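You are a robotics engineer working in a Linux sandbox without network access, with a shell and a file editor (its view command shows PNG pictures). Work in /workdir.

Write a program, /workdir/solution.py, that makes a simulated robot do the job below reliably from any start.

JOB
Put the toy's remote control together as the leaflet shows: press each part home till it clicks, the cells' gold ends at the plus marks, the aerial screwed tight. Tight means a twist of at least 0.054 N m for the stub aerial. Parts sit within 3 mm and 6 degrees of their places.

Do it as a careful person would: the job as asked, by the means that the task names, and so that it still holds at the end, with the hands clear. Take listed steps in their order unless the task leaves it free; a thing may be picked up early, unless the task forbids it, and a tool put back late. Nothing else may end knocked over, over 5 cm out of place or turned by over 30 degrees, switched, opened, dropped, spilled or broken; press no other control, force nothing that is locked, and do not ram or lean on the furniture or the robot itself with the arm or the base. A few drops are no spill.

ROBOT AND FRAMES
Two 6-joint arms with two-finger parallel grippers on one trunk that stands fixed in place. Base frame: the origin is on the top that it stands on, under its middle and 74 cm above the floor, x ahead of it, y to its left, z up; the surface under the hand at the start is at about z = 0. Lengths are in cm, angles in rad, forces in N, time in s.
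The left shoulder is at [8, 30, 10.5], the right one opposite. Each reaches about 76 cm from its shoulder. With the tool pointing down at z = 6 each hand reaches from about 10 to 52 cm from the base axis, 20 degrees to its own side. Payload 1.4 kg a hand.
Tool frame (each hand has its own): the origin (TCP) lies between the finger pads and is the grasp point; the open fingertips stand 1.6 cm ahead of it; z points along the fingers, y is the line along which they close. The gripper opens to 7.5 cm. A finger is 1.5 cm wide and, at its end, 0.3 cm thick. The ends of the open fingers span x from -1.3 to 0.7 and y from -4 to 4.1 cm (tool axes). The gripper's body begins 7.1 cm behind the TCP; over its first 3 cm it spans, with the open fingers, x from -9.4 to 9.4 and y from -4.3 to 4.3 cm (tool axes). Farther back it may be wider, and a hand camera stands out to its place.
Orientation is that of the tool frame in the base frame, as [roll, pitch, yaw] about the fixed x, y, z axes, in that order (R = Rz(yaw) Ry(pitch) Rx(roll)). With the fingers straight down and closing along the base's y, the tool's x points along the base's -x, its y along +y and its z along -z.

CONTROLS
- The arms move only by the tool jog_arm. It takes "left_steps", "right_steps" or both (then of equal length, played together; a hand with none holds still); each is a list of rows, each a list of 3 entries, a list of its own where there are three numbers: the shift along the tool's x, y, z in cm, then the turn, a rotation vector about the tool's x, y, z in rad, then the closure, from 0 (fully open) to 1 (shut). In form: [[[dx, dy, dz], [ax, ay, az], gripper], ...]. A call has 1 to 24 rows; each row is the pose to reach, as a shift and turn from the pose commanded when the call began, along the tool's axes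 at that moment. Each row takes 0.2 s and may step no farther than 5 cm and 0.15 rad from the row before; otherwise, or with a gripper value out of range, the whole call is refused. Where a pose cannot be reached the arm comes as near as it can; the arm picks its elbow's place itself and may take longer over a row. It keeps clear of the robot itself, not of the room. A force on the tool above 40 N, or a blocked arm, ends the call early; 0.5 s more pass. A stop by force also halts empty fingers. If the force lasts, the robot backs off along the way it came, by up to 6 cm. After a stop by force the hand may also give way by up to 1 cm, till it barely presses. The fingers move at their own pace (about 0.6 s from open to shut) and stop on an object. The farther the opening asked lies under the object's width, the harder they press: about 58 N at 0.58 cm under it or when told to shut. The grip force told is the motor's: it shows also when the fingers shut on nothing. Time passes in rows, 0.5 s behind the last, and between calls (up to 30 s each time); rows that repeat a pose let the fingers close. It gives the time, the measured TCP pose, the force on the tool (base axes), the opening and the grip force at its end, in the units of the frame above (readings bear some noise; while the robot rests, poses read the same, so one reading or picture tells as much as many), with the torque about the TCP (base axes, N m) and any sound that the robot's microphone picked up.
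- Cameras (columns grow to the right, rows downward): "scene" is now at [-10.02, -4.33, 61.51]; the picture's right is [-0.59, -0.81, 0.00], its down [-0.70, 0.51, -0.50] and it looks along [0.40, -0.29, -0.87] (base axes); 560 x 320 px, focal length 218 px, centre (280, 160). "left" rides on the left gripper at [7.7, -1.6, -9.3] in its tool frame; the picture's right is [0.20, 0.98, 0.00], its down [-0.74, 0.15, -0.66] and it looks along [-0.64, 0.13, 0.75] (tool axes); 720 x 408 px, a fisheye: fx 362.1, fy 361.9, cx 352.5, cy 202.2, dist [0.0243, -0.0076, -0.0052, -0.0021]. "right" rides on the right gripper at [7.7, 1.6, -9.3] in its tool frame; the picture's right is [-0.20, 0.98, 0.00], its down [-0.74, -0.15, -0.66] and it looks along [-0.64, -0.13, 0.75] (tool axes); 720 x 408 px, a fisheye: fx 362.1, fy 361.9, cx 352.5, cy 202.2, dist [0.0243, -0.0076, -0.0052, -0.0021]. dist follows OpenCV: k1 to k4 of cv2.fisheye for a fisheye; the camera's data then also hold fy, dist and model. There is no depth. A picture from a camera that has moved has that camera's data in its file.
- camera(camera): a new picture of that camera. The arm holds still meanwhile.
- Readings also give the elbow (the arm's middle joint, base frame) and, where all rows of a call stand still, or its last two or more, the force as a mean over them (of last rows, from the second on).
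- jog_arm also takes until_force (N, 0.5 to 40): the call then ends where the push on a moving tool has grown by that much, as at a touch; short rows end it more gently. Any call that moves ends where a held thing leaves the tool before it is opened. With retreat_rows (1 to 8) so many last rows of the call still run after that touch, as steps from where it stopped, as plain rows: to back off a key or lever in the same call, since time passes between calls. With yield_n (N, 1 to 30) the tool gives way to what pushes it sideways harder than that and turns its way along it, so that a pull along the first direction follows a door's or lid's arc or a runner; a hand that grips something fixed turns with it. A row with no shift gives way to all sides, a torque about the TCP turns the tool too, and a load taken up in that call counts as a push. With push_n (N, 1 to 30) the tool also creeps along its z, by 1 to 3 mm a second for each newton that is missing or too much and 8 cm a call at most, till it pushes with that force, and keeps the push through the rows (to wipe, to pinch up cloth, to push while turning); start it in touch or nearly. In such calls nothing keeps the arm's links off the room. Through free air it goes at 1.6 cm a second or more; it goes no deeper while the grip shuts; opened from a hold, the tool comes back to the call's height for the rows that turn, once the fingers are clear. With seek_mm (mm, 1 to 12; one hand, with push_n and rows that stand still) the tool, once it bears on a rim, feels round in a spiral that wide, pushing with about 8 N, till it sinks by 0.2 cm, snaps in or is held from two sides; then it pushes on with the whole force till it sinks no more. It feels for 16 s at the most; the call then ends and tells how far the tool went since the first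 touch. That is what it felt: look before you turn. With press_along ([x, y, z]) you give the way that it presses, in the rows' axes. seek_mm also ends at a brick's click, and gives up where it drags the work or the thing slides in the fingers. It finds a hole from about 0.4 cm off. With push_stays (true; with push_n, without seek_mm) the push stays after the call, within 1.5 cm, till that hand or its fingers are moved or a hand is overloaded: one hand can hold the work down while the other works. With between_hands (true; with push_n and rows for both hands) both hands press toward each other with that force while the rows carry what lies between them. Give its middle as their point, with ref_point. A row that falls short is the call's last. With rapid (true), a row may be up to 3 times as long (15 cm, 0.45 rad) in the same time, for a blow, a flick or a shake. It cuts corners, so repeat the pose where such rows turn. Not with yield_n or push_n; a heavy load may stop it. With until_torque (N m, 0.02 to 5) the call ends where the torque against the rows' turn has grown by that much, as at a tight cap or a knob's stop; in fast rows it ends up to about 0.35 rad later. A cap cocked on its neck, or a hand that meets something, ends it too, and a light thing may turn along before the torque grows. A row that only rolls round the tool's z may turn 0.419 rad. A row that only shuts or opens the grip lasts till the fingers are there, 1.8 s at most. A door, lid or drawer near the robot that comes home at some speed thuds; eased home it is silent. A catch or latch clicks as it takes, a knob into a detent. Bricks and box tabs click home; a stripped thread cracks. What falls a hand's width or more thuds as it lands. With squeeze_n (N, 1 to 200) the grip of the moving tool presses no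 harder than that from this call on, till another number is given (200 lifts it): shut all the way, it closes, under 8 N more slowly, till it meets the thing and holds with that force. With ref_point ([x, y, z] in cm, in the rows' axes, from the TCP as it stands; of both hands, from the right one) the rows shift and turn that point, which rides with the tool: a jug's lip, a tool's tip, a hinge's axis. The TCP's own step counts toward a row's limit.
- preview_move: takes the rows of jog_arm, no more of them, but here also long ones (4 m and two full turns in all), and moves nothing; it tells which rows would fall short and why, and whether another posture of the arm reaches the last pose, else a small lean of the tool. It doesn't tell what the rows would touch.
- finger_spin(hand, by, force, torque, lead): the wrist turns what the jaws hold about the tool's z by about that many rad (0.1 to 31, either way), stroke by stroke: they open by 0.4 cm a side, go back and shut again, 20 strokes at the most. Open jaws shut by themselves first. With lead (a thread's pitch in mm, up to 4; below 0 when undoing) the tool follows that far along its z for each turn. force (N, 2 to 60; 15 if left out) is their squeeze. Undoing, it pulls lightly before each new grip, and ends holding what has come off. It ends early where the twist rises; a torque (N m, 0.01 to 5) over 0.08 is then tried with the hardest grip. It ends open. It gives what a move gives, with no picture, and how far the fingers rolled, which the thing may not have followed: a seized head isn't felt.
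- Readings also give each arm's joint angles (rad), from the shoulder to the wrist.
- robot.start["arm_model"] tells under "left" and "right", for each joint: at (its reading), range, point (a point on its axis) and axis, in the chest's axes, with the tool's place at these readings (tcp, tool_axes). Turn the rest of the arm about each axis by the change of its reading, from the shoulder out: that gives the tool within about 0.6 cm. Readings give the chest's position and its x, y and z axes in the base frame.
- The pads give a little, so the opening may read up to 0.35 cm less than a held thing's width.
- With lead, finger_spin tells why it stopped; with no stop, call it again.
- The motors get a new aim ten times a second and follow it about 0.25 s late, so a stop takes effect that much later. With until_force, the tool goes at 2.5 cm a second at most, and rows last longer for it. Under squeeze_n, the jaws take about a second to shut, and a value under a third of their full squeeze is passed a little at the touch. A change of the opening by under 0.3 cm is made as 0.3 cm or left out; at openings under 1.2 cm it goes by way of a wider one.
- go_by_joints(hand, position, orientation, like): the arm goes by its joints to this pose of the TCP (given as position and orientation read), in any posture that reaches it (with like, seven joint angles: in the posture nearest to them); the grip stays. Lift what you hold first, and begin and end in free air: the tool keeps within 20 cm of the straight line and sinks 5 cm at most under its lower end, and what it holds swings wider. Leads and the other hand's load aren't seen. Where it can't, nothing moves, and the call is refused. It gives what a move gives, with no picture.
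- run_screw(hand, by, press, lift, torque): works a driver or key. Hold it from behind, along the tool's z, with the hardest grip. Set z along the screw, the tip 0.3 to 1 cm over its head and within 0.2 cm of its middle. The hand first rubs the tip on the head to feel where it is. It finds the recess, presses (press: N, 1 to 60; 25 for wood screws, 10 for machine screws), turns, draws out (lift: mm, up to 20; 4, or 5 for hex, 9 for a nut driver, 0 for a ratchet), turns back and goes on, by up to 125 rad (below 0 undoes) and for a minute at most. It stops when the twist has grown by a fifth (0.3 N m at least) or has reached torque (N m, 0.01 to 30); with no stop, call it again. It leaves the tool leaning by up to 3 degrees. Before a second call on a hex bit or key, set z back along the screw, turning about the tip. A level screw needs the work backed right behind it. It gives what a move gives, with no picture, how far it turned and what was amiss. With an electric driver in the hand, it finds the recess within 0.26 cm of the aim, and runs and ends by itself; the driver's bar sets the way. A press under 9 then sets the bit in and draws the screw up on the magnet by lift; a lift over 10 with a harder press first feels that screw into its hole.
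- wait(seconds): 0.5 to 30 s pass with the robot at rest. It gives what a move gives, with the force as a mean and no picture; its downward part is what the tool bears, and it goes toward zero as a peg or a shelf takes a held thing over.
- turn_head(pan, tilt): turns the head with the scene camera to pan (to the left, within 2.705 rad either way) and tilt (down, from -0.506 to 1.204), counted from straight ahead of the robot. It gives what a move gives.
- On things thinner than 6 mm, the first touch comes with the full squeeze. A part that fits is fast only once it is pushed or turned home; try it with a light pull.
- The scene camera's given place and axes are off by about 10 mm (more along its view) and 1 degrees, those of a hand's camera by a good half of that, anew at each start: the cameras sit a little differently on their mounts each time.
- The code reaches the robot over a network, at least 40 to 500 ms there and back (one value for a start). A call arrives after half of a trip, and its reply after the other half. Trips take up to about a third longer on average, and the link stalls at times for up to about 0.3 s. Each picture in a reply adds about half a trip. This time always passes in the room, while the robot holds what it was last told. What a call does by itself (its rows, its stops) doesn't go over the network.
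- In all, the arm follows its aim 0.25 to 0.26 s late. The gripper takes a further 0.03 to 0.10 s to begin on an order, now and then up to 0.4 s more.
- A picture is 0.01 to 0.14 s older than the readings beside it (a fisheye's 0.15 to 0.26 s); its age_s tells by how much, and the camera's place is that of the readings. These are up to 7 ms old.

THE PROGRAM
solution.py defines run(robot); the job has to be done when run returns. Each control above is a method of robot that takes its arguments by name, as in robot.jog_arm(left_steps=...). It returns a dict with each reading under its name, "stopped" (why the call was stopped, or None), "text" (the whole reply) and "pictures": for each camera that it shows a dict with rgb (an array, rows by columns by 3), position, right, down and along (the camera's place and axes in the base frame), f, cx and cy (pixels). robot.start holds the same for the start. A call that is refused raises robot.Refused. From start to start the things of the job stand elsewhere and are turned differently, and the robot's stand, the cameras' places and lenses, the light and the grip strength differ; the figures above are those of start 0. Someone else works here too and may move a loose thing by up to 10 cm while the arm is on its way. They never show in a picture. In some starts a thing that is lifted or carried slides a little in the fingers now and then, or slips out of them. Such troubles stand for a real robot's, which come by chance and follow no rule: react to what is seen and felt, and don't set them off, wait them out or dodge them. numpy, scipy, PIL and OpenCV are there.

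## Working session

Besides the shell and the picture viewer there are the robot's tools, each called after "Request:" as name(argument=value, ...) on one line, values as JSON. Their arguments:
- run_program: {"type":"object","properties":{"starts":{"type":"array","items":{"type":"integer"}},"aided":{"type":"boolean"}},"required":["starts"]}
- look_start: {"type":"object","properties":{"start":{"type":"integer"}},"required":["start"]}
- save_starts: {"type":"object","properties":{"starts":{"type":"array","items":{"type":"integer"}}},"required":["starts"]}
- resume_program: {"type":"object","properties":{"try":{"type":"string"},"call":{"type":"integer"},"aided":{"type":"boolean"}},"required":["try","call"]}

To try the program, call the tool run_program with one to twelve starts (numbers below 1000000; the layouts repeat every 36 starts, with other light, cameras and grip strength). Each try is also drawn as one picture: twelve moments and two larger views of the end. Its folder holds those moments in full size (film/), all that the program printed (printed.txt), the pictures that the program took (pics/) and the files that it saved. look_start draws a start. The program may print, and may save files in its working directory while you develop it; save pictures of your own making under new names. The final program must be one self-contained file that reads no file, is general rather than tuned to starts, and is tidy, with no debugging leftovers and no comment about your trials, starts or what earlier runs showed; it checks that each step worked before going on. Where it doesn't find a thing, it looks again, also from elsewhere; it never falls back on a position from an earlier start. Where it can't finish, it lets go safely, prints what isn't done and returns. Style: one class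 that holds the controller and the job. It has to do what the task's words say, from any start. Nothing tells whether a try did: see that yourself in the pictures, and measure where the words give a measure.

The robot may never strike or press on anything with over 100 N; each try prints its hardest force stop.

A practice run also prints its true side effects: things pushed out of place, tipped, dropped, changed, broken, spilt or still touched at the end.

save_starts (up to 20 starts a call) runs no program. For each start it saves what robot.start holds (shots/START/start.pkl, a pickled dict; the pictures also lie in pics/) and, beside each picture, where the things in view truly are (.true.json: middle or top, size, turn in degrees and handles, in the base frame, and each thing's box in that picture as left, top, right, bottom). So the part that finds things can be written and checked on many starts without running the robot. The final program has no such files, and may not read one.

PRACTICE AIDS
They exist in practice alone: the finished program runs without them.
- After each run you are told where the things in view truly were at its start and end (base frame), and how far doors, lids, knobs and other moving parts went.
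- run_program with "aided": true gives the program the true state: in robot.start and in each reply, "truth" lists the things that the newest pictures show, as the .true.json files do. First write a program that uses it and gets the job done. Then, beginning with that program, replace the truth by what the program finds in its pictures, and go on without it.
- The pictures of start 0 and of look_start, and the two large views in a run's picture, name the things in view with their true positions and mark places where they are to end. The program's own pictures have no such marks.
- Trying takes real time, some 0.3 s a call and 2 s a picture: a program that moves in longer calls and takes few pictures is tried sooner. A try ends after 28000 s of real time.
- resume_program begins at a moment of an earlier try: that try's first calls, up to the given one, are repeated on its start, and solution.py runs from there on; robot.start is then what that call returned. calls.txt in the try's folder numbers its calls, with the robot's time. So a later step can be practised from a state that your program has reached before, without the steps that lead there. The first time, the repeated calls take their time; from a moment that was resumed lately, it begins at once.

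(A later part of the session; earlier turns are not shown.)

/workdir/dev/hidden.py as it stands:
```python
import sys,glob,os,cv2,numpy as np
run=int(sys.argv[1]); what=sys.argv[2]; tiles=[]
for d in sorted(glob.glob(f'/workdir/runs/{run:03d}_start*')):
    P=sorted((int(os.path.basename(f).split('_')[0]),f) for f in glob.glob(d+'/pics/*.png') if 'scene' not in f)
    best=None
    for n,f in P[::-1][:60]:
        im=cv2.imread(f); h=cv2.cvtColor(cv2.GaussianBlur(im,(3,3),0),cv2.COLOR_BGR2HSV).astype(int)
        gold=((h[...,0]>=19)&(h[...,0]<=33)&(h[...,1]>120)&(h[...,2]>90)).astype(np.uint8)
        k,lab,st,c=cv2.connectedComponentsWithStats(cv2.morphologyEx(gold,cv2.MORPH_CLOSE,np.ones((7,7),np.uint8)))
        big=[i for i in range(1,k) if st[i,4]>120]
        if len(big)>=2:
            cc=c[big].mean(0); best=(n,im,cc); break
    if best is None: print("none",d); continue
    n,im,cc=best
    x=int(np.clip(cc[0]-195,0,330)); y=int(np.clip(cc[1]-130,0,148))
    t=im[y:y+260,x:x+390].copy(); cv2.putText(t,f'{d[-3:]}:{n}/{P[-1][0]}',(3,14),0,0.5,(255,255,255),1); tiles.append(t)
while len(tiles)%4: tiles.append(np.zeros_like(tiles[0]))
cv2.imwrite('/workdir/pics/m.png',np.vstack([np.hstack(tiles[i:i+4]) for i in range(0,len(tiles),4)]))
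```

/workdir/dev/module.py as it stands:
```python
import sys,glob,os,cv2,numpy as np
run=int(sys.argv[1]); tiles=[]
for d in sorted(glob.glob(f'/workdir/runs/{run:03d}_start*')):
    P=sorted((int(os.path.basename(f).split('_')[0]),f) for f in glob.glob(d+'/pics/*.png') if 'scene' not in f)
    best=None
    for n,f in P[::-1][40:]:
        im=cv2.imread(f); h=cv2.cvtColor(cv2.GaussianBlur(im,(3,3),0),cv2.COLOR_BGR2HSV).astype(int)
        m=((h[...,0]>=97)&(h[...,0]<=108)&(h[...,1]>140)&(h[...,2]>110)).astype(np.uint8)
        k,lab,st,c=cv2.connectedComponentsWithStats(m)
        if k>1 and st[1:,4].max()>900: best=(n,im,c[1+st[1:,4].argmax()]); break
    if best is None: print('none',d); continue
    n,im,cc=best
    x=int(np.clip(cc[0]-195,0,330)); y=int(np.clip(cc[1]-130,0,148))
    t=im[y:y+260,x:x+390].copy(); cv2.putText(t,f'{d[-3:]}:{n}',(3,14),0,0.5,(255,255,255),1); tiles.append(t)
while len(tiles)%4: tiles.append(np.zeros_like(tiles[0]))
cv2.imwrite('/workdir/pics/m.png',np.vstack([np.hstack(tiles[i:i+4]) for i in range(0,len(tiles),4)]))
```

Request:
run_program(starts=[324,325,326,327,328,329,330,331,332,333,334,335])

```text
start 324: the program ran to its end; ended at 1373 s after 891 calls; force stops 0; side effects: none; picture: runs/108_start324/film.png
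truly, at the start (base frame, cm): remote control case middle [22.7, -13.3, 1.7], turned -19.0 degrees; horn button middle [35.5, -25.3, 0.9], turned -48.0 degrees; battery cell middle [19.0, 7.9, 0.7], turned 19.0 degrees; battery cell middle [29.1, 6.5, 1.3], turned -52.0 degrees; circuit board middle [35.7, 6.9, 2.0], turned -113.0 degrees; lever switch middle [18.0, -26.5, 1.0], turned 47.0 degrees; lever switch middle [29.7, -33.3, 1.0], turned -152.0 degrees; radio module middle [27.1, -43.7, 0.5], turned -19.0 degrees; face cover middle [15.3, -56.9, 0.7], turned 169.0 degrees; lever knob middle [23.8, -23.9, 0.6], turned 22.0 degrees; stub aerial middle [27.4, 3.1, 4.2], turned -113.0 degrees; battery cover middle [42.3, -12.7, 0.6], turned 93.0 degrees; parts rest middle [32.4, 7.3, 0.8], turned -113.0 degrees; remote control leaflet middle [61.1, -8.8, 13.3], turned -91.0 degrees; core pin holder middle [31.0, 61.5, 1.0], turned -90.0 degrees
truly, at the end (base frame, cm): remote control case middle [20.3, -5.6, 1.7], turned -35.0 degrees; horn button middle [21.0, -4.7, 2.2], turned -163.0 degrees; battery cell middle [21.5, -8.8, 1.4], turned -38.0 degrees; battery cell middle [17.0, -5.6, 1.3], turned -35.0 degrees; lever switch middle [24.3, -7.1, 2.7], turned -35.0 degrees; lever switch middle [17.7, -2.3, 2.7], turned -127.0 degrees; face cover middle [21.0, -4.7, 1.9], turned -35.0 degrees; lever knob middle [17.7, -2.3, 3.9], turned -55.0 degrees; lever knob middle [24.3, -7.1, 3.9], turned 11.0 degrees; stub aerial middle [26.6, -8.6, 6.3], turned 155.0 degrees; battery cover middle [19.2, -7.2, 1.8], turned 145.0 degrees; parts rest middle [32.4, 7.3, 0.8], turned -113.0 degrees; core pin holder middle [31.0, 61.5, 1.0], turned -90.0 degrees;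 remote control leaflet middle [61.1, -8.8, 13.3], turned -91.0 degrees

start 325: the program ran to its end; ended at 1766 s after 1247 calls; force stops 0; side effects: none; picture: runs/108_start325/film.png
truly, at the start (base frame, cm): remote control case middle [54.5, -39.1, 1.7], turned 35.0 degrees; horn button middle [32.9, -36.6, 0.9], turned 144.0 degrees; battery cell middle [5.2, -10.7, 0.7], turned 104.0 degrees; battery cell middle [11.3, -2.9, 0.7], turned 18.0 degrees; circuit board middle [15.7, 13.4, 2.0], turned -45.0 degrees; lever switch middle [30.4, -12.9, 1.0], turned -163.0 degrees; lever switch middle [40.7, -14.4, 1.0], turned -44.0 degrees; radio module middle [38.2, -20.1, 0.5], turned -32.0 degrees; face cover middle [22.4, -19.6, 0.7], turned 112.0 degrees; lever knob middle [31.7, 8.8, 0.6], turned 44.0 degrees; lever knob middle [48.1, -17.2, 0.6], turned -165.0 degrees; stub aerial middle [16.1, 4.2, 4.2], turned -45.0 degrees; battery cover middle [45.6, -6.2, 0.6], turned -50.0 degrees; parts rest middle [14.1, 10.5, 0.8], turned -45.0 degrees; remote control leaflet middle [52.0, 9.7, 13.3], turned -41.0 degrees
truly, at the end (base frame, cm): remote control case middle [25.1, -0.1, 1.7], turned 7.0 degrees; horn button middle [25.0, 1.1, 2.2], turned 174.0 degrees; lever switch middle [29.0, 1.6, 2.7], turned 97.0 degrees; lever switch middle [20.9, 0.6, 2.7], turned 7.0 degrees; face cover middle [25.0, 1.1, 1.9], turned 7.0 degrees; lever knob middle [29.0, 1.6, 3.9], turned 96.0 degrees; lever knob middle [20.9, 0.6, 3.9], turned -152.0 degrees; stub aerial middle [31.7, 1.9, 6.3], turned 147.0 degrees; battery cover middle [25.3, -2.0, 1.8], turned 7.0 degrees; parts rest middle [14.1, 10.5, 0.8], turned -45.0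 degrees; remote control leaflet middle [52.0, 9.7, 13.3], turned -41.0 degrees

start 326: the program ran to its end; ended at 1680 s after 1051 calls; force stops 0; side effects: none; picture: runs/108_start326/film.png
truly, at the start (base frame, cm): remote control case middle [16.5, 0.7, 1.7], turned -170.0 degrees; horn button middle [32.3, -6.1, 0.9], turned 38.0 degrees; battery cell middle [17.1, 27.1, 1.1], turned 45.0 degrees; battery cell middle [34.4, 26.7, 0.7], turned -111.0 degrees; circuit board middle [27.7, 25.0, 2.0], turned -90.0 degrees; lever switch middle [21.4, -34.9, 1.0], turned 69.0 degrees; lever switch middle [19.6, -23.1, 1.0], turned 117.0 degrees; radio module middle [20.9, -13.3, 0.5], turned 64.0 degrees; face cover middle [45.1, -27.2, 0.7], turned 27.0 degrees; lever knob middle [37.0, 7.5, 0.6], turned -101.0 degrees; lever knob middle [25.6, -33.1, 0.6], turned 22.0 degrees; stub aerial middle [21.5, 18.2, 4.2], turned -90.0 degrees; battery cover middle [7.4, 14.6, 0.6], turned 32.0 degrees; parts rest middle [24.5, 24.0, 0.8], turned -90.0 degrees; remote control leaflet middle [53.5, 11.1, 13.3], turned -93.0 degrees
truly, at the end (base frame, cm): remote control case middle [21.0, -0.4, 1.7], turned -125.0 degrees; horn button middle [22.0, -1.1, 2.2], turned -60.0 degrees; battery cell middle [17.9, -1.7, 1.4], turned -126.0 degrees; battery cell middle [21.1, 3.0, 1.4], turned -125.0 degrees; lever switch middle [24.3, 2.3, 2.7], turned -124.0 degrees; lever switch middle [19.7, -4.5, 2.7], turned 146.0 degrees; face cover middle [22.0, -1.1, 1.9], turned -125.0 degrees; lever knob middle [19.7, -4.5, 3.9], turned -115.0 degrees; lever knob middle [24.3, 2.3, 3.9], turned -103.0 degrees; stub aerial middle [18.2, -6.7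, 6.3], turned -19.0 degrees; battery cover middle [19.5, 0.7, 1.8], turned 55.0 degrees; parts rest middle [24.5, 24.0, 0.8], turned -90.0 degrees; remote control leaflet middle [53.5, 11.1, 13.3], turned -93.0 degrees

start 327: the program ran to its end; ended at 1642 s after 1108 calls; force stops 0; side effects: none; picture: runs/108_start327/film.png
truly, at the start (base frame, cm): remote control case middle [28.4, -9.0, 1.7], turned 103.0 degrees; horn button middle [35.4, -23.2, 0.9], turned 109.0 degrees; battery cell middle [33.7, 15.8, 0.7], turned 147.0 degrees; battery cell middle [45.8, 15.3, 0.7], turned 71.0 degrees; circuit board middle [23.7, 23.2, 2.0], turned -69.0 degrees; lever switch middle [29.7, -21.1, 1.0], turned -51.0 degrees; lever switch middle [21.8, 2.4, 1.0], turned -39.0 degrees; radio module middle [36.7, -27.6, 0.5], turned -155.0 degrees; face cover middle [25.3, -36.3, 0.7], turned 93.0 degrees; stub aerial middle [20.3, 14.6, 4.2], turned -69.0 degrees; battery cover middle [39.6, -8.9, 0.6], turned 66.0 degrees; parts rest middle [21.1, 21.1, 0.8], turned -69.0 degrees; remote control leaflet middle [61.0, -0.7, 13.3], turned -89.0 degrees; core pin holder middle [31.0, 71.5, 1.0], turned -90.0 degrees
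truly, at the end (base frame, cm): remote control case middle [26.4, 0.0, 1.7], turned -88.0 degrees; horn button middle [27.5, 0.1, 2.2], turned -16.0 degrees; battery cell middle [24.5, -2.8, 1.4], turned -89.0 degrees; battery cell middle [24.4, 2.8, 1.4], turned -87.0 degrees; lever switch middle [27.4, 4.2, 2.7], turned -88.0 degrees; lever switch middle [27.6, -4.0, 2.7], turned -88.0 degrees; face cover middle [27.6, 0.1, 1.9], turned -88.0 degrees; lever knob middle [27.6, -4.0, 3.9], turned -54.0 degrees; lever knob middle [27.4, 4.2, 3.9], turned 132.0 degrees; stub aerial middle [27.8, -6.7, 6.3], turned -3.0 degrees; battery cover middle [24.4, 0.0, 1.8], turned 92.0 degrees; parts rest middle [21.1, 21.1, 0.8], turned -69.0 degrees; remote control leaflet middle [61.0, -0.7, 13.3], turned -89.0 degrees

start 328: the program ran to its end; ended at 4028 s after 1768 calls; force stops 0; side effects: none; picture: runs/108_start328/film.png
truly, at the start (base frame, cm): remote control case middle [32.7, -17.8, 1.7], turned 154.0 degrees; horn button middle [34.6, -51.2, 0.9], turned -162.0 degrees; battery cell middle [5.4, 10.8, 0.7], turned -175.0 degrees; battery cell middle [14.7, 9.2, 0.7], turned 174.0 degrees; circuit board middle [39.7, 7.4, 2.0], turned -79.0 degrees; lever switch middle [13.2, -44.1, 1.0], turned 174.0 degrees; radio module middle [37.8, -32.3, 0.5], turned 77.0 degrees; face cover middle [34.2, -41.8, 0.7], turned 160.0 degrees; lever knob middle [27.4, -27.2, 0.6], turned -77.0 degrees; lever knob middle [12.7, -17.9, 0.6], turned 82.0 degrees; stub aerial middle [34.9, -0.4, 4.2], turned -79.0 degrees; battery cover middle [15.6, -7.3, 0.6], turned 140.0 degrees; parts rest middle [36.7, 5.9, 0.8], turned -79.0 degrees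; remote control leaflet middle [60.1, -9.4, 13.3], turned -94.0 degrees; core pin holder middle [31.0, 61.5, 1.0], turned -90.0 degrees
truly, at the end (base frame, cm): remote control case middle [20.8, 0.9, 2.7], turned -32.0 degrees; battery cell middle [5.4, 10.8, 0.7], turned -175.0 degrees; battery cell middle [14.7, 9.2, 0.7], turned 174.0 degrees; circuit board middle [22.1, 11.9, 0.5], turned -60.0 degrees; lever switch middle [13.2, -44.1, 1.0], turned 174.0 degrees; radio module middle [37.8, -32.3, 0.5], turned 77.0 degrees; lever knob middle [12.7, -17.9, 0.6], turned 82.0 degrees; stub aerial middle [34.9, -0.4, 4.2], turned -79.0 degrees; battery cover middle [23.7, -3.6, 0.6], turned 148.0 degrees; parts rest middle [36.7, 5.9, 0.8], turned -79.0 degrees
Stopped because the case is lost. Not done: board, switch, switch, button, module, face cover, knob, knob, aerial, cell, cell, battery cover

start 329: the program ran to its end; ended at 1981 s after 1064 calls; force stops 0; side effects: none; picture: runs/108_start329/film.png
truly, at the start (base frame, cm): remote control case middle [40.0, -24.9, 1.7], turned -17.0 degrees; horn button middle [20.5, -51.1, 0.9], turned -10.0 degrees; battery cell middle [9.4, 7.1, 0.7], turned 15.0 degrees; battery cell middle [17.9, 5.5, 0.7], turned 104.0 degrees; circuit board middle [40.3, 10.7, 2.0], turned -102.0 degrees; lever switch middle [22.2, -5.9, 1.0], turned 124.0 degrees; lever switch middle [12.2, -11.9, 1.0], turned 27.0 degrees; radio module middle [26.4, -1.4, 0.5], turned 11.0 degrees; face cover middle [22.5, -19.5, 0.7], turned -163.0 degrees; lever knob middle [32.8, -49.4, 0.6], turned -115.0 degrees; lever knob middle [46.0, -39.4, 0.6], turned -9.0 degrees; stub aerial middle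 [32.8, 5.4, 4.2], turned -102.0 degrees; battery cover middle [39.7, -8.0, 0.6], turned -75.0 degrees; remote control leaflet middle [60.9, -23.4, 13.3], turned -88.0 degrees; parts rest middle [37.0, 10.4, 0.8], turned -102.0 degrees; core pin holder middle [31.0, 61.5, 1.0], turned -90.0 degrees
truly, at the end (base frame, cm): remote control case middle [15.8, 16.4, 1.7], turned -4.0 degrees; horn button middle [15.9, 17.5, 2.2], turned -16.0 degrees; lever switch middle [11.8, 17.9, 2.7], turned -6.0 degrees; face cover middle [15.9, 17.6, 1.9], turned -4.0 degrees; lever knob middle [11.8, 17.8, 3.9], turned 148.0 degrees; battery cover middle [15.7, 14.5, 1.8], turned -4.0 degrees; parts rest middle [37.0, 10.4, 0.8], turned -102.0 degrees; remote control leaflet middle [60.9, -23.4, 13.3], turned -88.0 degrees

start 330: the program ran to its end; ended at 1553 s after 1003 calls; force stops 0; side effects: none; picture: runs/108_start330/film.png
truly, at the start (base frame, cm): remote control case middle [34.8, -11.3, 1.7], turned 161.0 degrees; horn button middle [41.9, -30.6, 0.9], turned 179.0 degrees; battery cell middle [10.8, 10.3, 0.7], turned 93.0 degrees; battery cell middle [23.6, 23.3, 0.7], turned -90.0 degrees; circuit board middle [34.7, 8.0, 2.0], turned -91.0 degrees; lever switch middle [34.2, -45.6, 1.0], turned 33.0 degrees; lever switch middle [46.1, -17.7, 1.0], turned 61.0 degrees; radio module middle [14.2, -9.5, 0.5], turned 159.0 degrees; face cover middle [31.7, -33.7, 0.7], turned 130.0 degrees; stub aerial middle [28.4, 1.3, 4.2], turned -91.0 degrees; battery cover middle [44.8, 6.4, 0.6], turned -96.0 degrees; remote control leaflet middle [60.3, -14.0, 13.3], turned -90.0 degrees; parts rest middle [31.5, 7.0, 0.8], turned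 -91.0 degrees; core pin holder middle [31.0, 61.5, 1.0], turned -90.0 degrees
truly, at the end (base frame, cm): remote control case middle [18.3, 7.1, 1.7], turned -61.0 degrees; horn button middle [19.3, 7.7, 2.2], turned -166.0 degrees; battery cell middle [18.0, 3.8, 1.4], turned -61.0 degrees; battery cell middle [15.3, 8.7, 1.4], turned -62.0 degrees; lever switch middle [17.3, 11.3, 2.7], turned 119.0 degrees; lever switch middle [21.3, 4.1, 2.7], turned 28.0 degrees; face cover middle [19.4, 7.7, 1.9], turned -61.0 degrees; lever knob middle [17.3, 11.3, 3.9], turned -1.0 degrees; lever knob middle [21.3, 4.1, 3.9], turned -47.0 degrees; stub aerial middle [22.6, 1.7, 6.3], turned -112.0 degrees; battery cover middle [16.6, 6.2, 1.8], turned -61.0 degrees; parts rest middle [31.5, 7.0, 0.8], turned -91.0 degrees; core pin holder middle [31.0, 61.5, 1.0], turned -90.0 degrees

start 331: the program ran to its end; ended at 1391 s after 929 calls; force stops 0; side effects: none; picture: runs/108_start331/film.png
truly, at the start (base frame, cm): remote control case middle [11.5, -11.5, 1.7], turned -102.0 degrees; horn button middle [22.0, -17.2, 0.9], turned 2.0 degrees; battery cell middle [17.3, 6.2, 0.7], turned 130.0 degrees; battery cell middle [10.1, 17.1, 0.7], turned 84.0 degrees; circuit board middle [39.4, 20.6, 2.0], turned -101.0 degrees; lever switch middle [33.4, 0.9, 1.0], turned 47.0 degrees; lever switch middle [34.4, -15.3, 1.0], turned 138.0 degrees; radio module middle [25.6, -33.5, 0.5], turned -117.0 degrees; face cover middle [42.9, -26.8, 0.7], turned 110.0 degrees; lever knob middle [21.0, -2.6, 0.6], turned 58.0 degrees; stub aerial middle [32.0, 15.2, 4.2], turned -101.0 degrees; battery cover middle [39.8, -1.7, 0.6], turned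 -105.0 degrees; parts rest middle [36.0, 20.3, 0.8], turned -101.0 degrees; remote control leaflet middle [61.9, -0.4, 13.3], turned -89.0 degrees; core pin holder middle [31.0, 71.5, 1.0], turned -90.0 degrees
truly, at the end (base frame, cm): remote control case middle [22.4, -11.3, 1.7], turned 166.0 degrees; horn button middle [22.1, -12.5, 2.2], turned -68.0 degrees; battery cell middle [25.6, -10.1, 1.4], turned 167.0 degrees; lever switch middle [26.1, -13.4, 2.7], turned -103.0 degrees; face cover middle [22.1, -12.5, 1.9], turned 166.0 degrees; lever knob middle [18.1, -11.5, 3.9], turned -173.0 degrees; lever knob middle [26.1, -13.4, 3.9], turned 127.0 degrees; stub aerial middle [15.5, -10.9, 6.3], turned 63.0 degrees; battery cover middle [22.9, -9.5, 1.8], turned 166.0 degrees; parts rest middle [36.0, 20.3, 0.8], turned -101.0 degrees; remote control leaflet middle [61.9, -0.4, 13.3], turned -89.0 degrees

start 332: the program ran to its end; ended at 1867 s after 1037 calls; force stops 0; side effects: none; picture: runs/108_start332/film.png
truly, at the start (base frame, cm): remote control case middle [32.0, 0.1, 1.7], turned -40.0 degrees; horn button middle [23.8, 16.9, 0.9], turned -116.0 degrees; battery cell middle [13.5, 24.4, 0.7], turned -153.0 degrees; battery cell middle [25.0, 32.7, 1.3], turned 4.0 degrees; circuit board middle [32.9, 31.6, 2.0], turned -89.0 degrees; lever switch middle [26.4, 11.2, 1.0], turned -22.0 degrees; lever switch middle [25.7, -13.7, 1.0], turned -167.0 degrees; radio module middle [23.3, -20.4, 0.5], turned -75.0 degrees; face cover middle [13.8, -10.3, 0.7], turned 160.0 degrees; lever knob middle [38.9, -10.5, 0.6], turned -136.0 degrees; lever knob middle [35.0, -9.6, 0.6], turned -168.0 degrees; stub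 aerial middle [26.9, 24.7, 4.2], turned -89.0 degrees; battery cover middle [43.9, 20.1, 0.6], turned 96.0 degrees; parts rest middle [29.8, 30.5, 0.8], turned -89.0 degrees; remote control leaflet middle [60.2, 3.4, 13.3], turned -91.0 degrees
truly, at the end (base frame, cm): remote control case middle [31.6, 4.0, 1.7], turned -40.0 degrees; horn button middle [32.3, 4.9, 2.2], turned -93.0 degrees; battery cell middle [32.5, 0.8, 1.4], turned -39.0 degrees; battery cell middle [28.3, 4.4, 1.4], turned -41.0 degrees; lever switch middle [35.5, 2.3, 2.7], turned -40.0 degrees; lever switch middle [29.2, 7.5, 2.7], turned -39.0 degrees; face cover middle [32.4, 4.9, 1.9], turned -40.0 degrees; lever knob middle [29.2, 7.5, 3.9], turned -100.0 degrees; lever knob middle [35.5, 2.3, 3.9], turned -143.0 degrees; stub aerial middle [37.6, 0.6, 6.3], turned 16.0 degrees; battery cover middle [30.4, 2.5, 1.8], turned 140.0 degrees; parts rest middle [29.8, 30.5, 0.8], turned -89.0 degrees; remote control leaflet middle [60.2, 3.4, 13.3], turned -91.0 degrees

start 333: the program ran to its end; ended at 1342 s after 924 calls; force stops 0; side effects: none; picture: runs/108_start333/film.png
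truly, at the start (base frame, cm): remote control case middle [31.5, 22.4, 1.7], turned -5.0 degrees; horn button middle [28.7, -7.6, 0.9], turned -26.0 degrees; battery cell middle [8.9, 48.8, 0.7], turned 153.0 degrees; battery cell middle [22.6, 35.1, 0.7], turned 139.0 degrees; circuit board middle [37.6, 41.4, 2.0], turned -82.0 degrees; lever switch middle [14.7, 7.6, 1.0], turned 41.0 degrees; lever switch middle [23.9, -16.0, 1.0], turned -122.0 degrees; radio module middle [41.9, 3.6, 0.5], turned -110.0 degrees; face cover middle [29.3, -27.1, 0.7], turned 110.0 degrees; lever knob middle [18.9, -6.6, 0.6], turned 66.0 degrees; stub aerial middle [32.4, 33.8, 4.2], turned -82.0 degrees; battery cover middle [31.7, 10.1, 0.6], turned -20.0 degrees; parts rest middle [34.6, 40.0, 0.8], turned -82.0 degrees; remote control leaflet middle [56.9, 21.8, 13.3], turned -88.0 degrees
truly, at the end (base frame, cm): remote control case middle [23.6, 0.4, 1.7], turned 171.0 degrees; horn button middle [23.4, -0.7, 2.2], turned -41.0 degrees; lever switch middle [19.4, -0.1, 2.7], turned -97.0 degrees; lever switch middle [27.5, -1.3, 2.7], turned 171.0 degrees; face cover middle [23.4, -0.8, 1.9], turned 171.0 degrees; lever knob middle [27.5, -1.4, 3.9], turned 148.0 degrees; lever knob middle [19.4, -0.1, 3.9], turned 44.0 degrees; stub aerial middle [16.7, 0.3, 6.3], turned 90.0 degrees; battery cover middle [23.9, 2.3, 1.8], turned -9.0 degrees; parts rest middle [34.5, 40.0, 0.8], turned -82.0 degrees; remote control leaflet middle [56.9, 21.8, 13.3], turned -88.0 degrees

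start 334: the program ran to its end; ended at 1569 s after 943 calls; force stops 0; side effects: none; picture: runs/108_start334/film.png
truly, at the start (base frame, cm): remote control case middle [17.1, 1.3, 1.7], turned -169.0 degrees; horn button middle [26.2, -9.3, 0.9], turned -1.0 degrees; battery cell middle [37.2, 32.3, 1.3], turned -25.0 degrees; battery cell middle [16.3, 20.4, 0.7], turned 76.0 degrees; circuit board middle [43.2, 25.4, 2.0], turned -92.0 degrees; lever switch middle [29.7, -17.0, 1.0], turned 57.0 degrees; lever switch middle [28.9, 17.9, 1.0], turned 54.0 degrees; radio module middle [47.6, -9.4, 0.5], turned -47.0 degrees; face cover middle [33.6, -30.0, 0.7], turned -166.0 degrees; lever knob middle [36.5, -11.9, 0.6], turned -179.0 degrees; lever knob middle [11.2, -18.9, 0.6], turned -7.0 degrees; stub aerial middle [36.7, 18.9, 4.2], turned -92.0 degrees; battery cover middle [40.9, -1.1, 0.6], turned -88.0 degrees; parts rest middle [39.9, 24.5, 0.8], turned -92.0 degrees; remote control leaflet middle [61.2, 5.5, 13.3], turned -88.0 degrees
truly, at the end (base frame, cm): remote control case middle [21.6, 0.5, 1.7], turned -38.0 degrees; horn button middle [22.4, 1.4, 2.2], turned 17.0 degrees; lever switch middle [25.6, -1.1, 2.7], turned -37.0 degrees; lever switch middle [19.1, 3.9, 2.7], turned -40.0 degrees; face cover middle [22.4, 1.5, 1.9], turned -38.0 degrees; lever knob middle [25.6, -1.1, 3.9], turned -162.0 degrees; lever knob middle [19.1, 3.9, 3.9], turned 149.0 degrees; stub aerial middle [27.7, -2.7, 6.3], turned 59.0 degrees; battery cover middle [20.4, -1.0, 1.8], turned -38.0 degrees; parts rest middle [39.9, 24.4, 0.8], turned -92.0 degrees; remote control leaflet middle [61.2, 5.5, 13.3], turned -88.0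 degrees

start 335: the program ran to its end; ended at 1760 s after 996 calls; force stops 0; side effects: none; picture: runs/108_start335/film.png
truly, at the start (base frame, cm): remote control case middle [22.9, 5.6, 1.7], turned 3.0 degrees; battery cell middle [17.4, 19.7, 0.7], turned -22.0 degrees; battery cell middle [14.7, 24.4, 0.7], turned 160.0 degrees; circuit board middle [37.3, 21.3, 2.0], turned -125.0 degrees; lever switch middle [31.1, -3.8, 1.0], turned 107.0 degrees; lever switch middle [19.0, -15.3, 1.0], turned 163.0 degrees; radio module middle [17.8, -19.8, 0.5], turned 111.0 degrees; face cover middle [31.2, -32.1, 0.7], turned 16.0 degrees; lever knob middle [30.2, -15.8, 0.6], turned 153.0 degrees; lever knob middle [39.7, -38.9, 0.6], turned 100.0 degrees; stub aerial middle [28.3, 19.2, 4.2], turned -125.0 degrees; battery cover middle [45.0, -11.3, 0.6], turned -115.0 degrees; parts rest middle [34.1, 22.3, 0.8], turned -125.0 degrees; remote control leaflet middle [61.5, -3.8, 13.3], turned -91.0 degrees; core pin holder middle [31.0, 71.5, 1.0], turned -90.0 degrees
truly, at the end (base frame, cm): remote control case middle [22.9, 2.1, 1.7], turned -126.0 degrees; horn button middle [23.9, 1.5, 2.2], turned -92.0 degrees; battery cell middle [19.8, 1.0, 1.4], turned -125.0 degrees; battery cell middle [23.1, 5.5, 1.4], turned -127.0 degrees; lever switch middle [21.5, -1.9, 2.7], turned -126.0 degrees; lever switch middle [26.3, 4.8, 2.7], turned -36.0 degrees; face cover middle [23.9, 1.4, 1.9], turned -126.0 degrees; lever knob middle [21.5, -1.9, 3.9], turned 39.0 degrees; lever knob middle [26.3, 4.8, 3.9], turned 35.0 degrees; stub aerial middle [19.9, -4.1, 6.3], turned -97.0 degrees; battery cover middle [21.4, 3.3, 1.8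], turned -126.0 degrees; parts rest middle [34.1, 22.3, 0.8], turned -125.0 degrees; core pin holder middle [31.0, 71.5, 1.0], turned -90.0 degrees; remote control leaflet middle [61.5, -3.8, 13.3], turned -91.0 degrees
```

```bash
cd /workdir; for d in runs/108_start3*; do echo $d $(wc -c < $d/printed.txt); done; timeout 100 python dev/hidden.py 108 cells; cp pics/m.png pics/m_cells108.png; timeout 100 python dev/module.py 108; cp pics/m.png pics/m_mod108.png
```

```text
runs/108_start324 0
runs/108_start325 0
runs/108_start326 0
runs/108_start327 0
runs/108_start328 141
runs/108_start329 0
runs/108_start330 0
runs/108_start331 0
runs/108_start332 0
runs/108_start333 0
runs/108_start334 0
runs/108_start335 0
```

View /workdir/runs/108_start328/film.png

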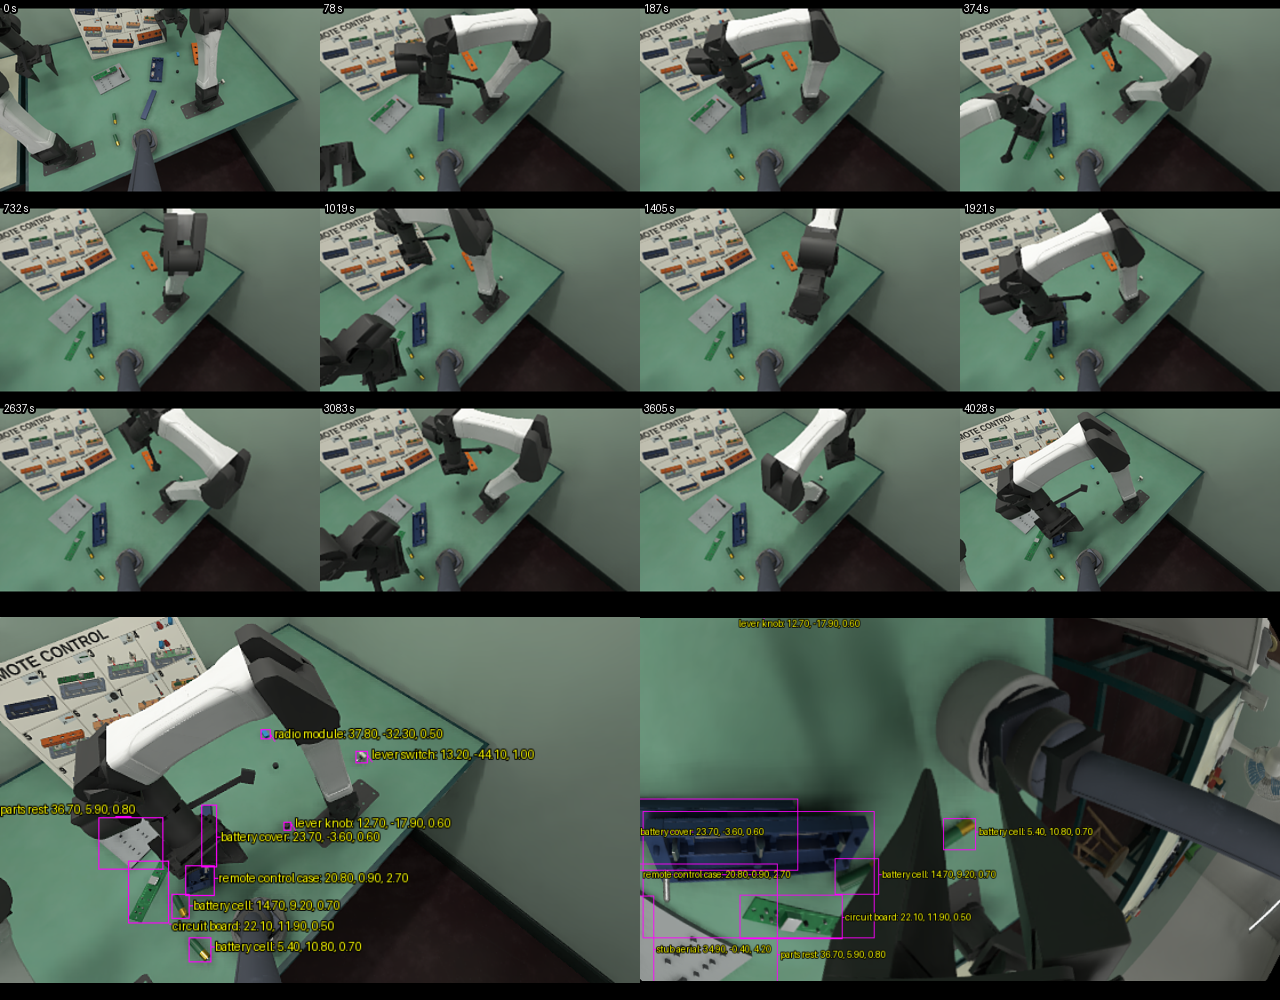

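View /workdir/runs/108_start329/film.png

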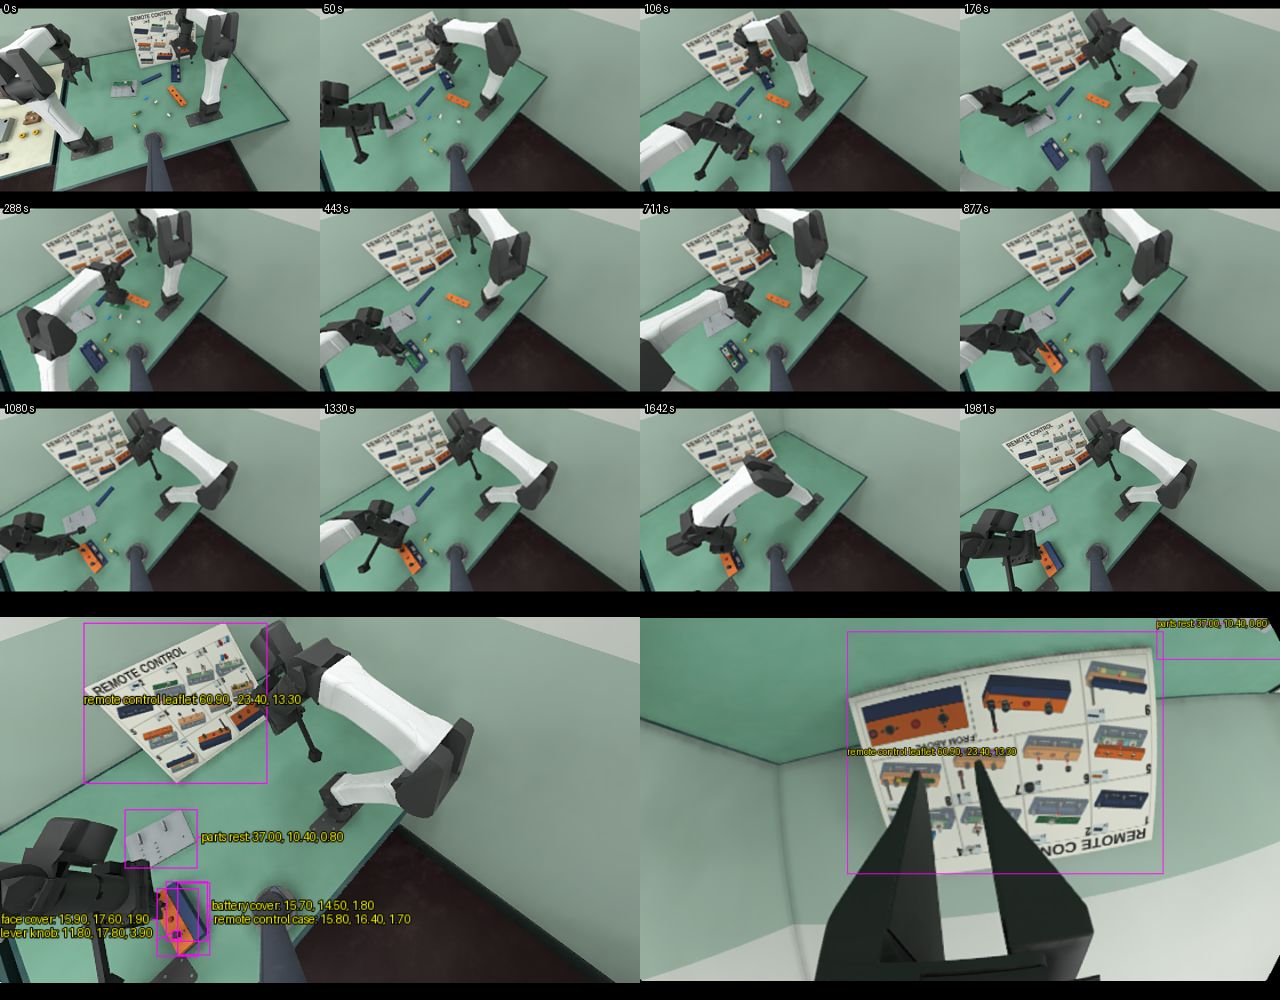

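```bash
cd /workdir && ls runs/108_start329/pics/*.png | tail -8; python - <<'E'
import glob
from PIL import Image
f=sorted(glob.glob('runs/108_start329/pics/*.png'))[-6:]
im=Image.new('RGB',(1440,3*408))
for i,p in enumerate(f): im.paste(Image.open(p).convert('RGB'),((i%2)*720,(i//2)*408))
im.save('pics/end329.png')
E
grep -c . runs/108_start328/calls.txt
```

```text
runs/108_start329/pics/969_right.png
runs/108_start329/pics/973_right.png
runs/108_start329/pics/976_right.png
runs/108_start329/pics/980_right.png
runs/108_start329/pics/983_right.png
runs/108_start329/pics/991_left.png
runs/108_start329/pics/995_right.png
runs/108_start329/pics/997_right.png
1768
```

View /workdir/pics/end329.png

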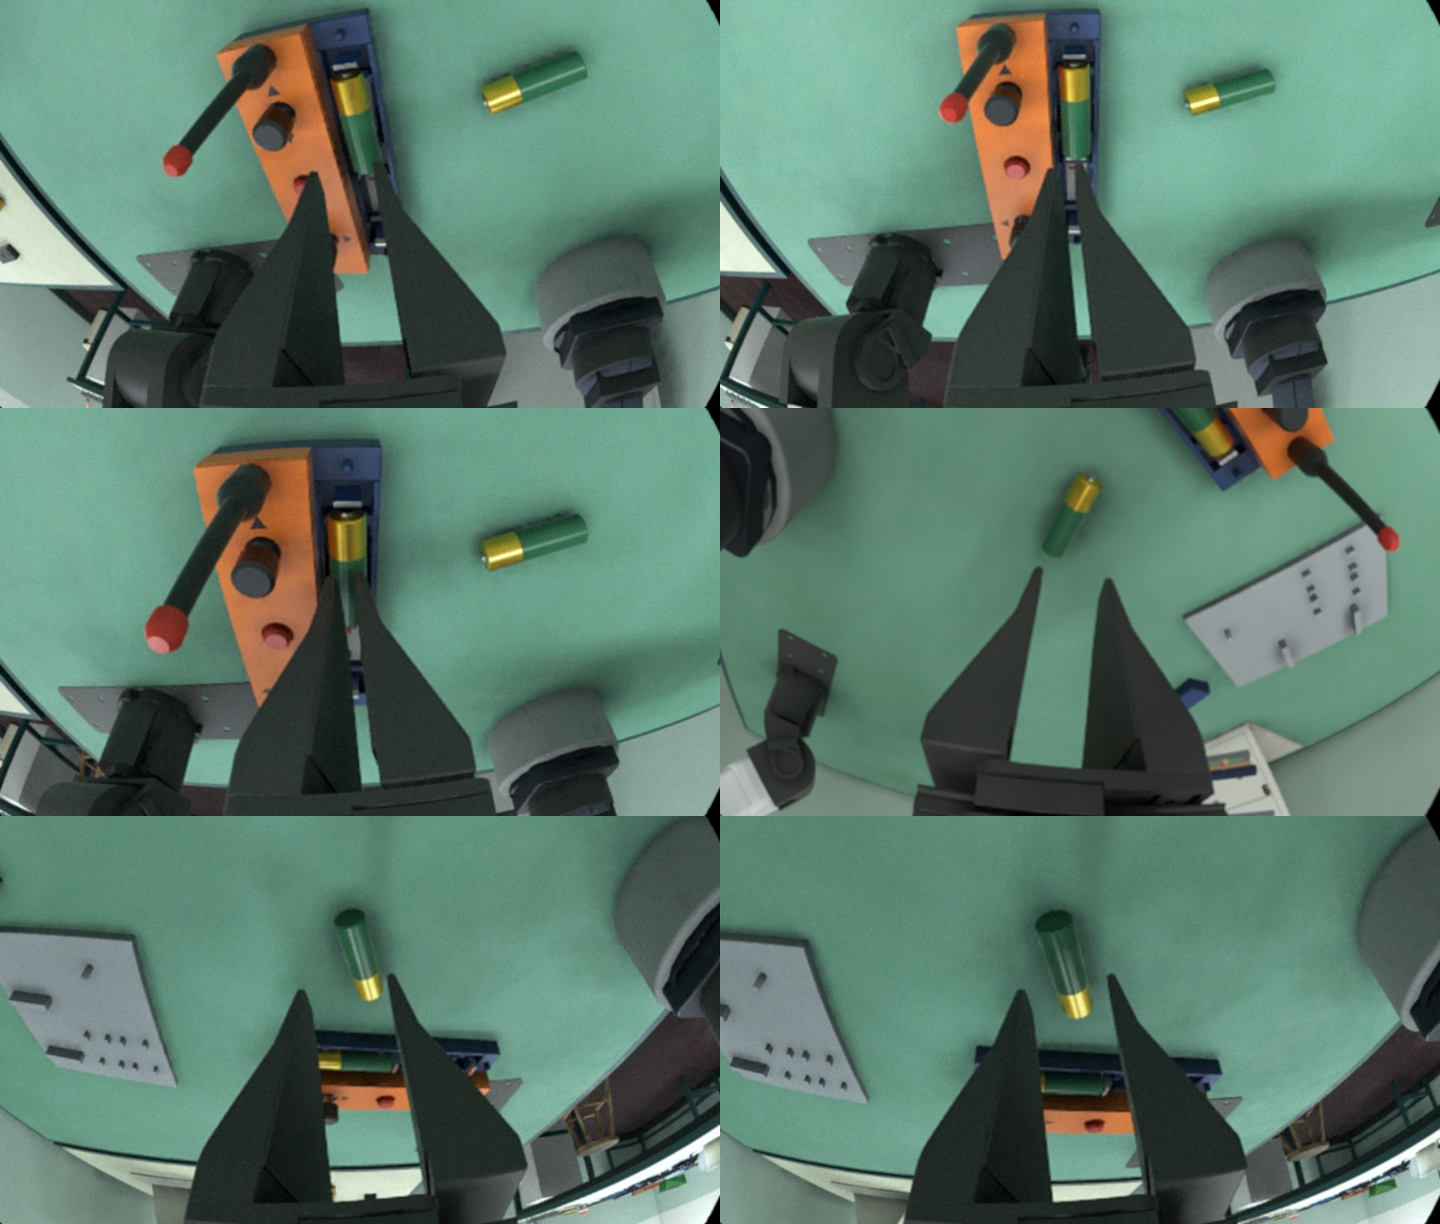

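View /workdir/pics/m_cells108.png

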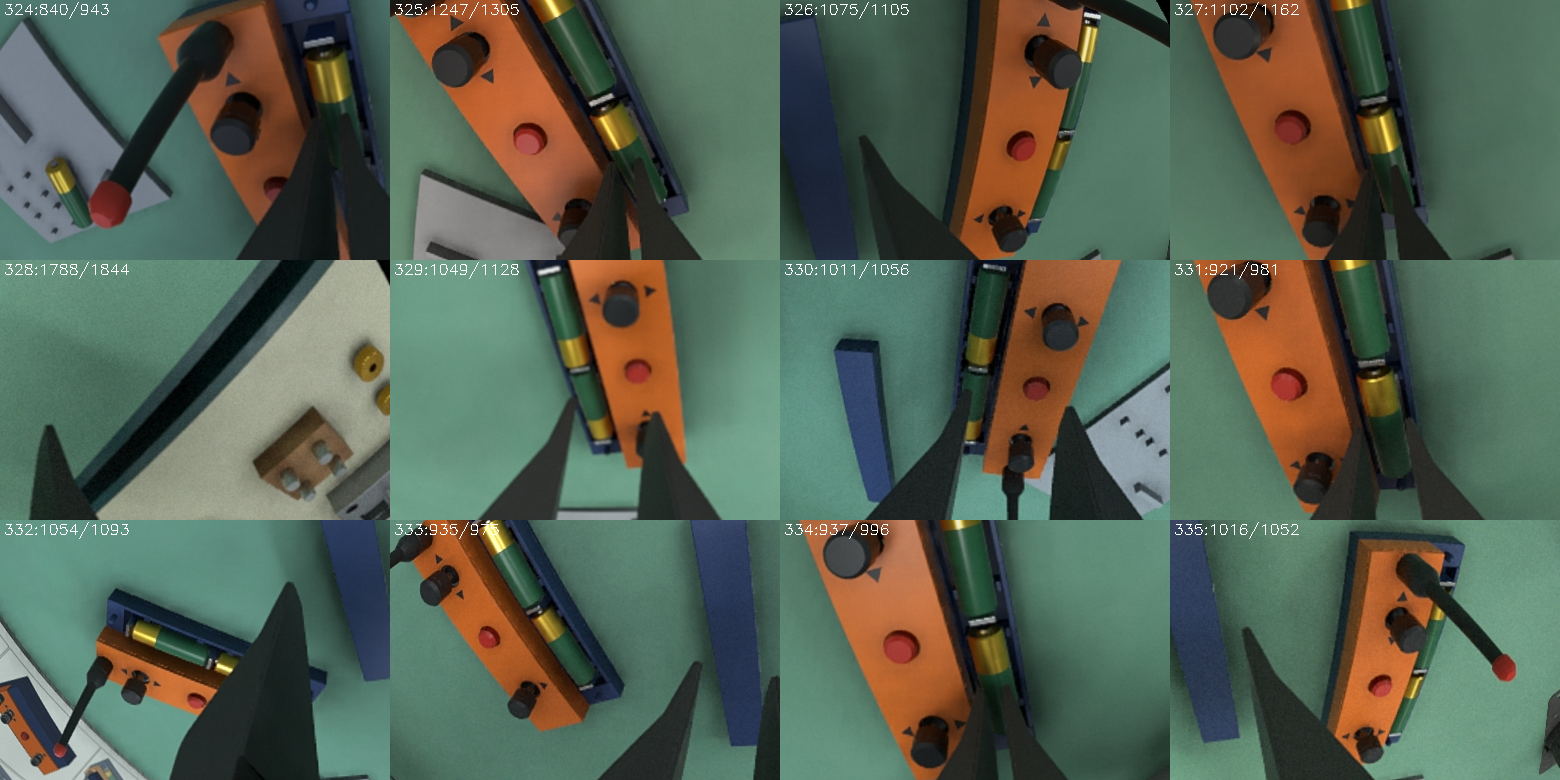

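View /workdir/pics/m_mod108.png

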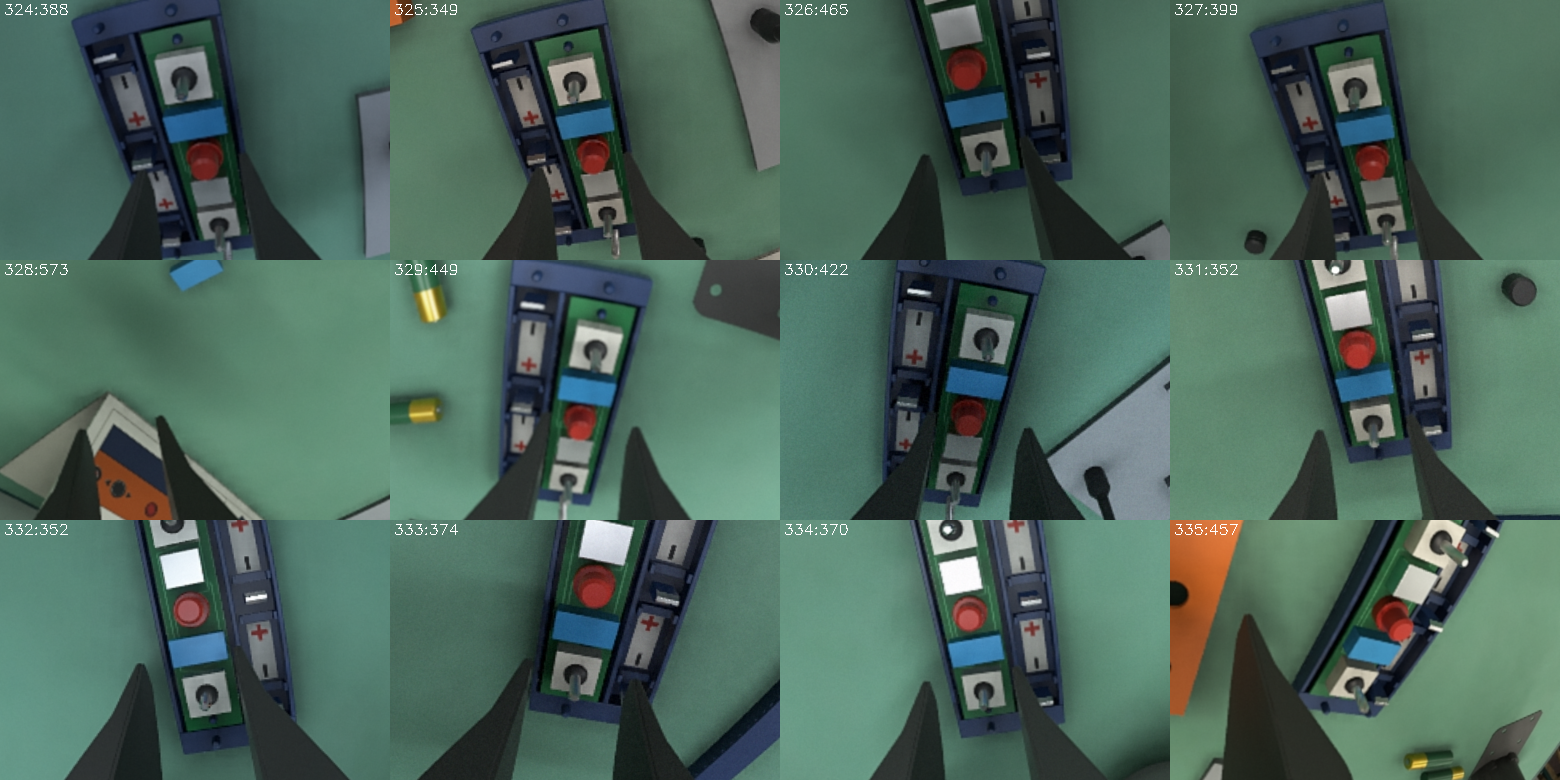

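```bash
cd /workdir && ls runs/108_start328 | head; sed -n 1,3p runs/108_start328/calls.txt | cut -c1-250; for d in runs/108_start3*; do echo $d thud $(grep -ci thud $d/calls.txt) left $(grep -ci "left the\|slip" $d/calls.txt) crack $(grep -ci crack $d/calls.txt); done; python - <<'E'
import glob,os,re
from PIL import Image,ImageDraw
f=sorted(glob.glob('runs/108_start328/pics/*.png'),key=lambda p:int(os.path.basename(p).split('_')[0]))
f=[p for p in f if 25<=int(os.path.basename(p).split('_')[0])<=330]
step=max(1,len(f)//36+1)
f=f[::step][:36]
im=Image.new('RGB',(6*300,6*170))
for i,p in enumerate(f):
    t=Image.open(p).convert('RGB').resize((300,170)); ImageDraw.Draw(t).text((3,3),os.path.basename(p),fill=(255,255,0)); im.paste(t,((i%6)*300,(i//6)*170))
im.save('pics/seq328.png')
E
cmp solution.py clean_108.py && echo same
```

```text
calls.txt
film
film.png
pics
printed.txt
solution.py
1 0.1 s camera
2 0.3 s camera
3 1.8 s turn_head
runs/108_start324 thud 0 left 0 crack 0
runs/108_start325 thud 0 left 0 crack 0
runs/108_start326 thud 0 left 0 crack 0
runs/108_start327 thud 0 left 0 crack 0
runs/108_start328 thud 0 left 0 crack 0
runs/108_start329 thud 0 left 0 crack 0
runs/108_start330 thud 0 left 0 crack 0
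runs/108_start331 thud 0 left 0 crack 0
runs/108_start332 thud 0 left 0 crack 0
runs/108_start333 thud 0 left 0 crack 0
runs/108_start334 thud 0 left 0 crack 0
runs/108_start335 thud 0 left 0 crack 0
same
```

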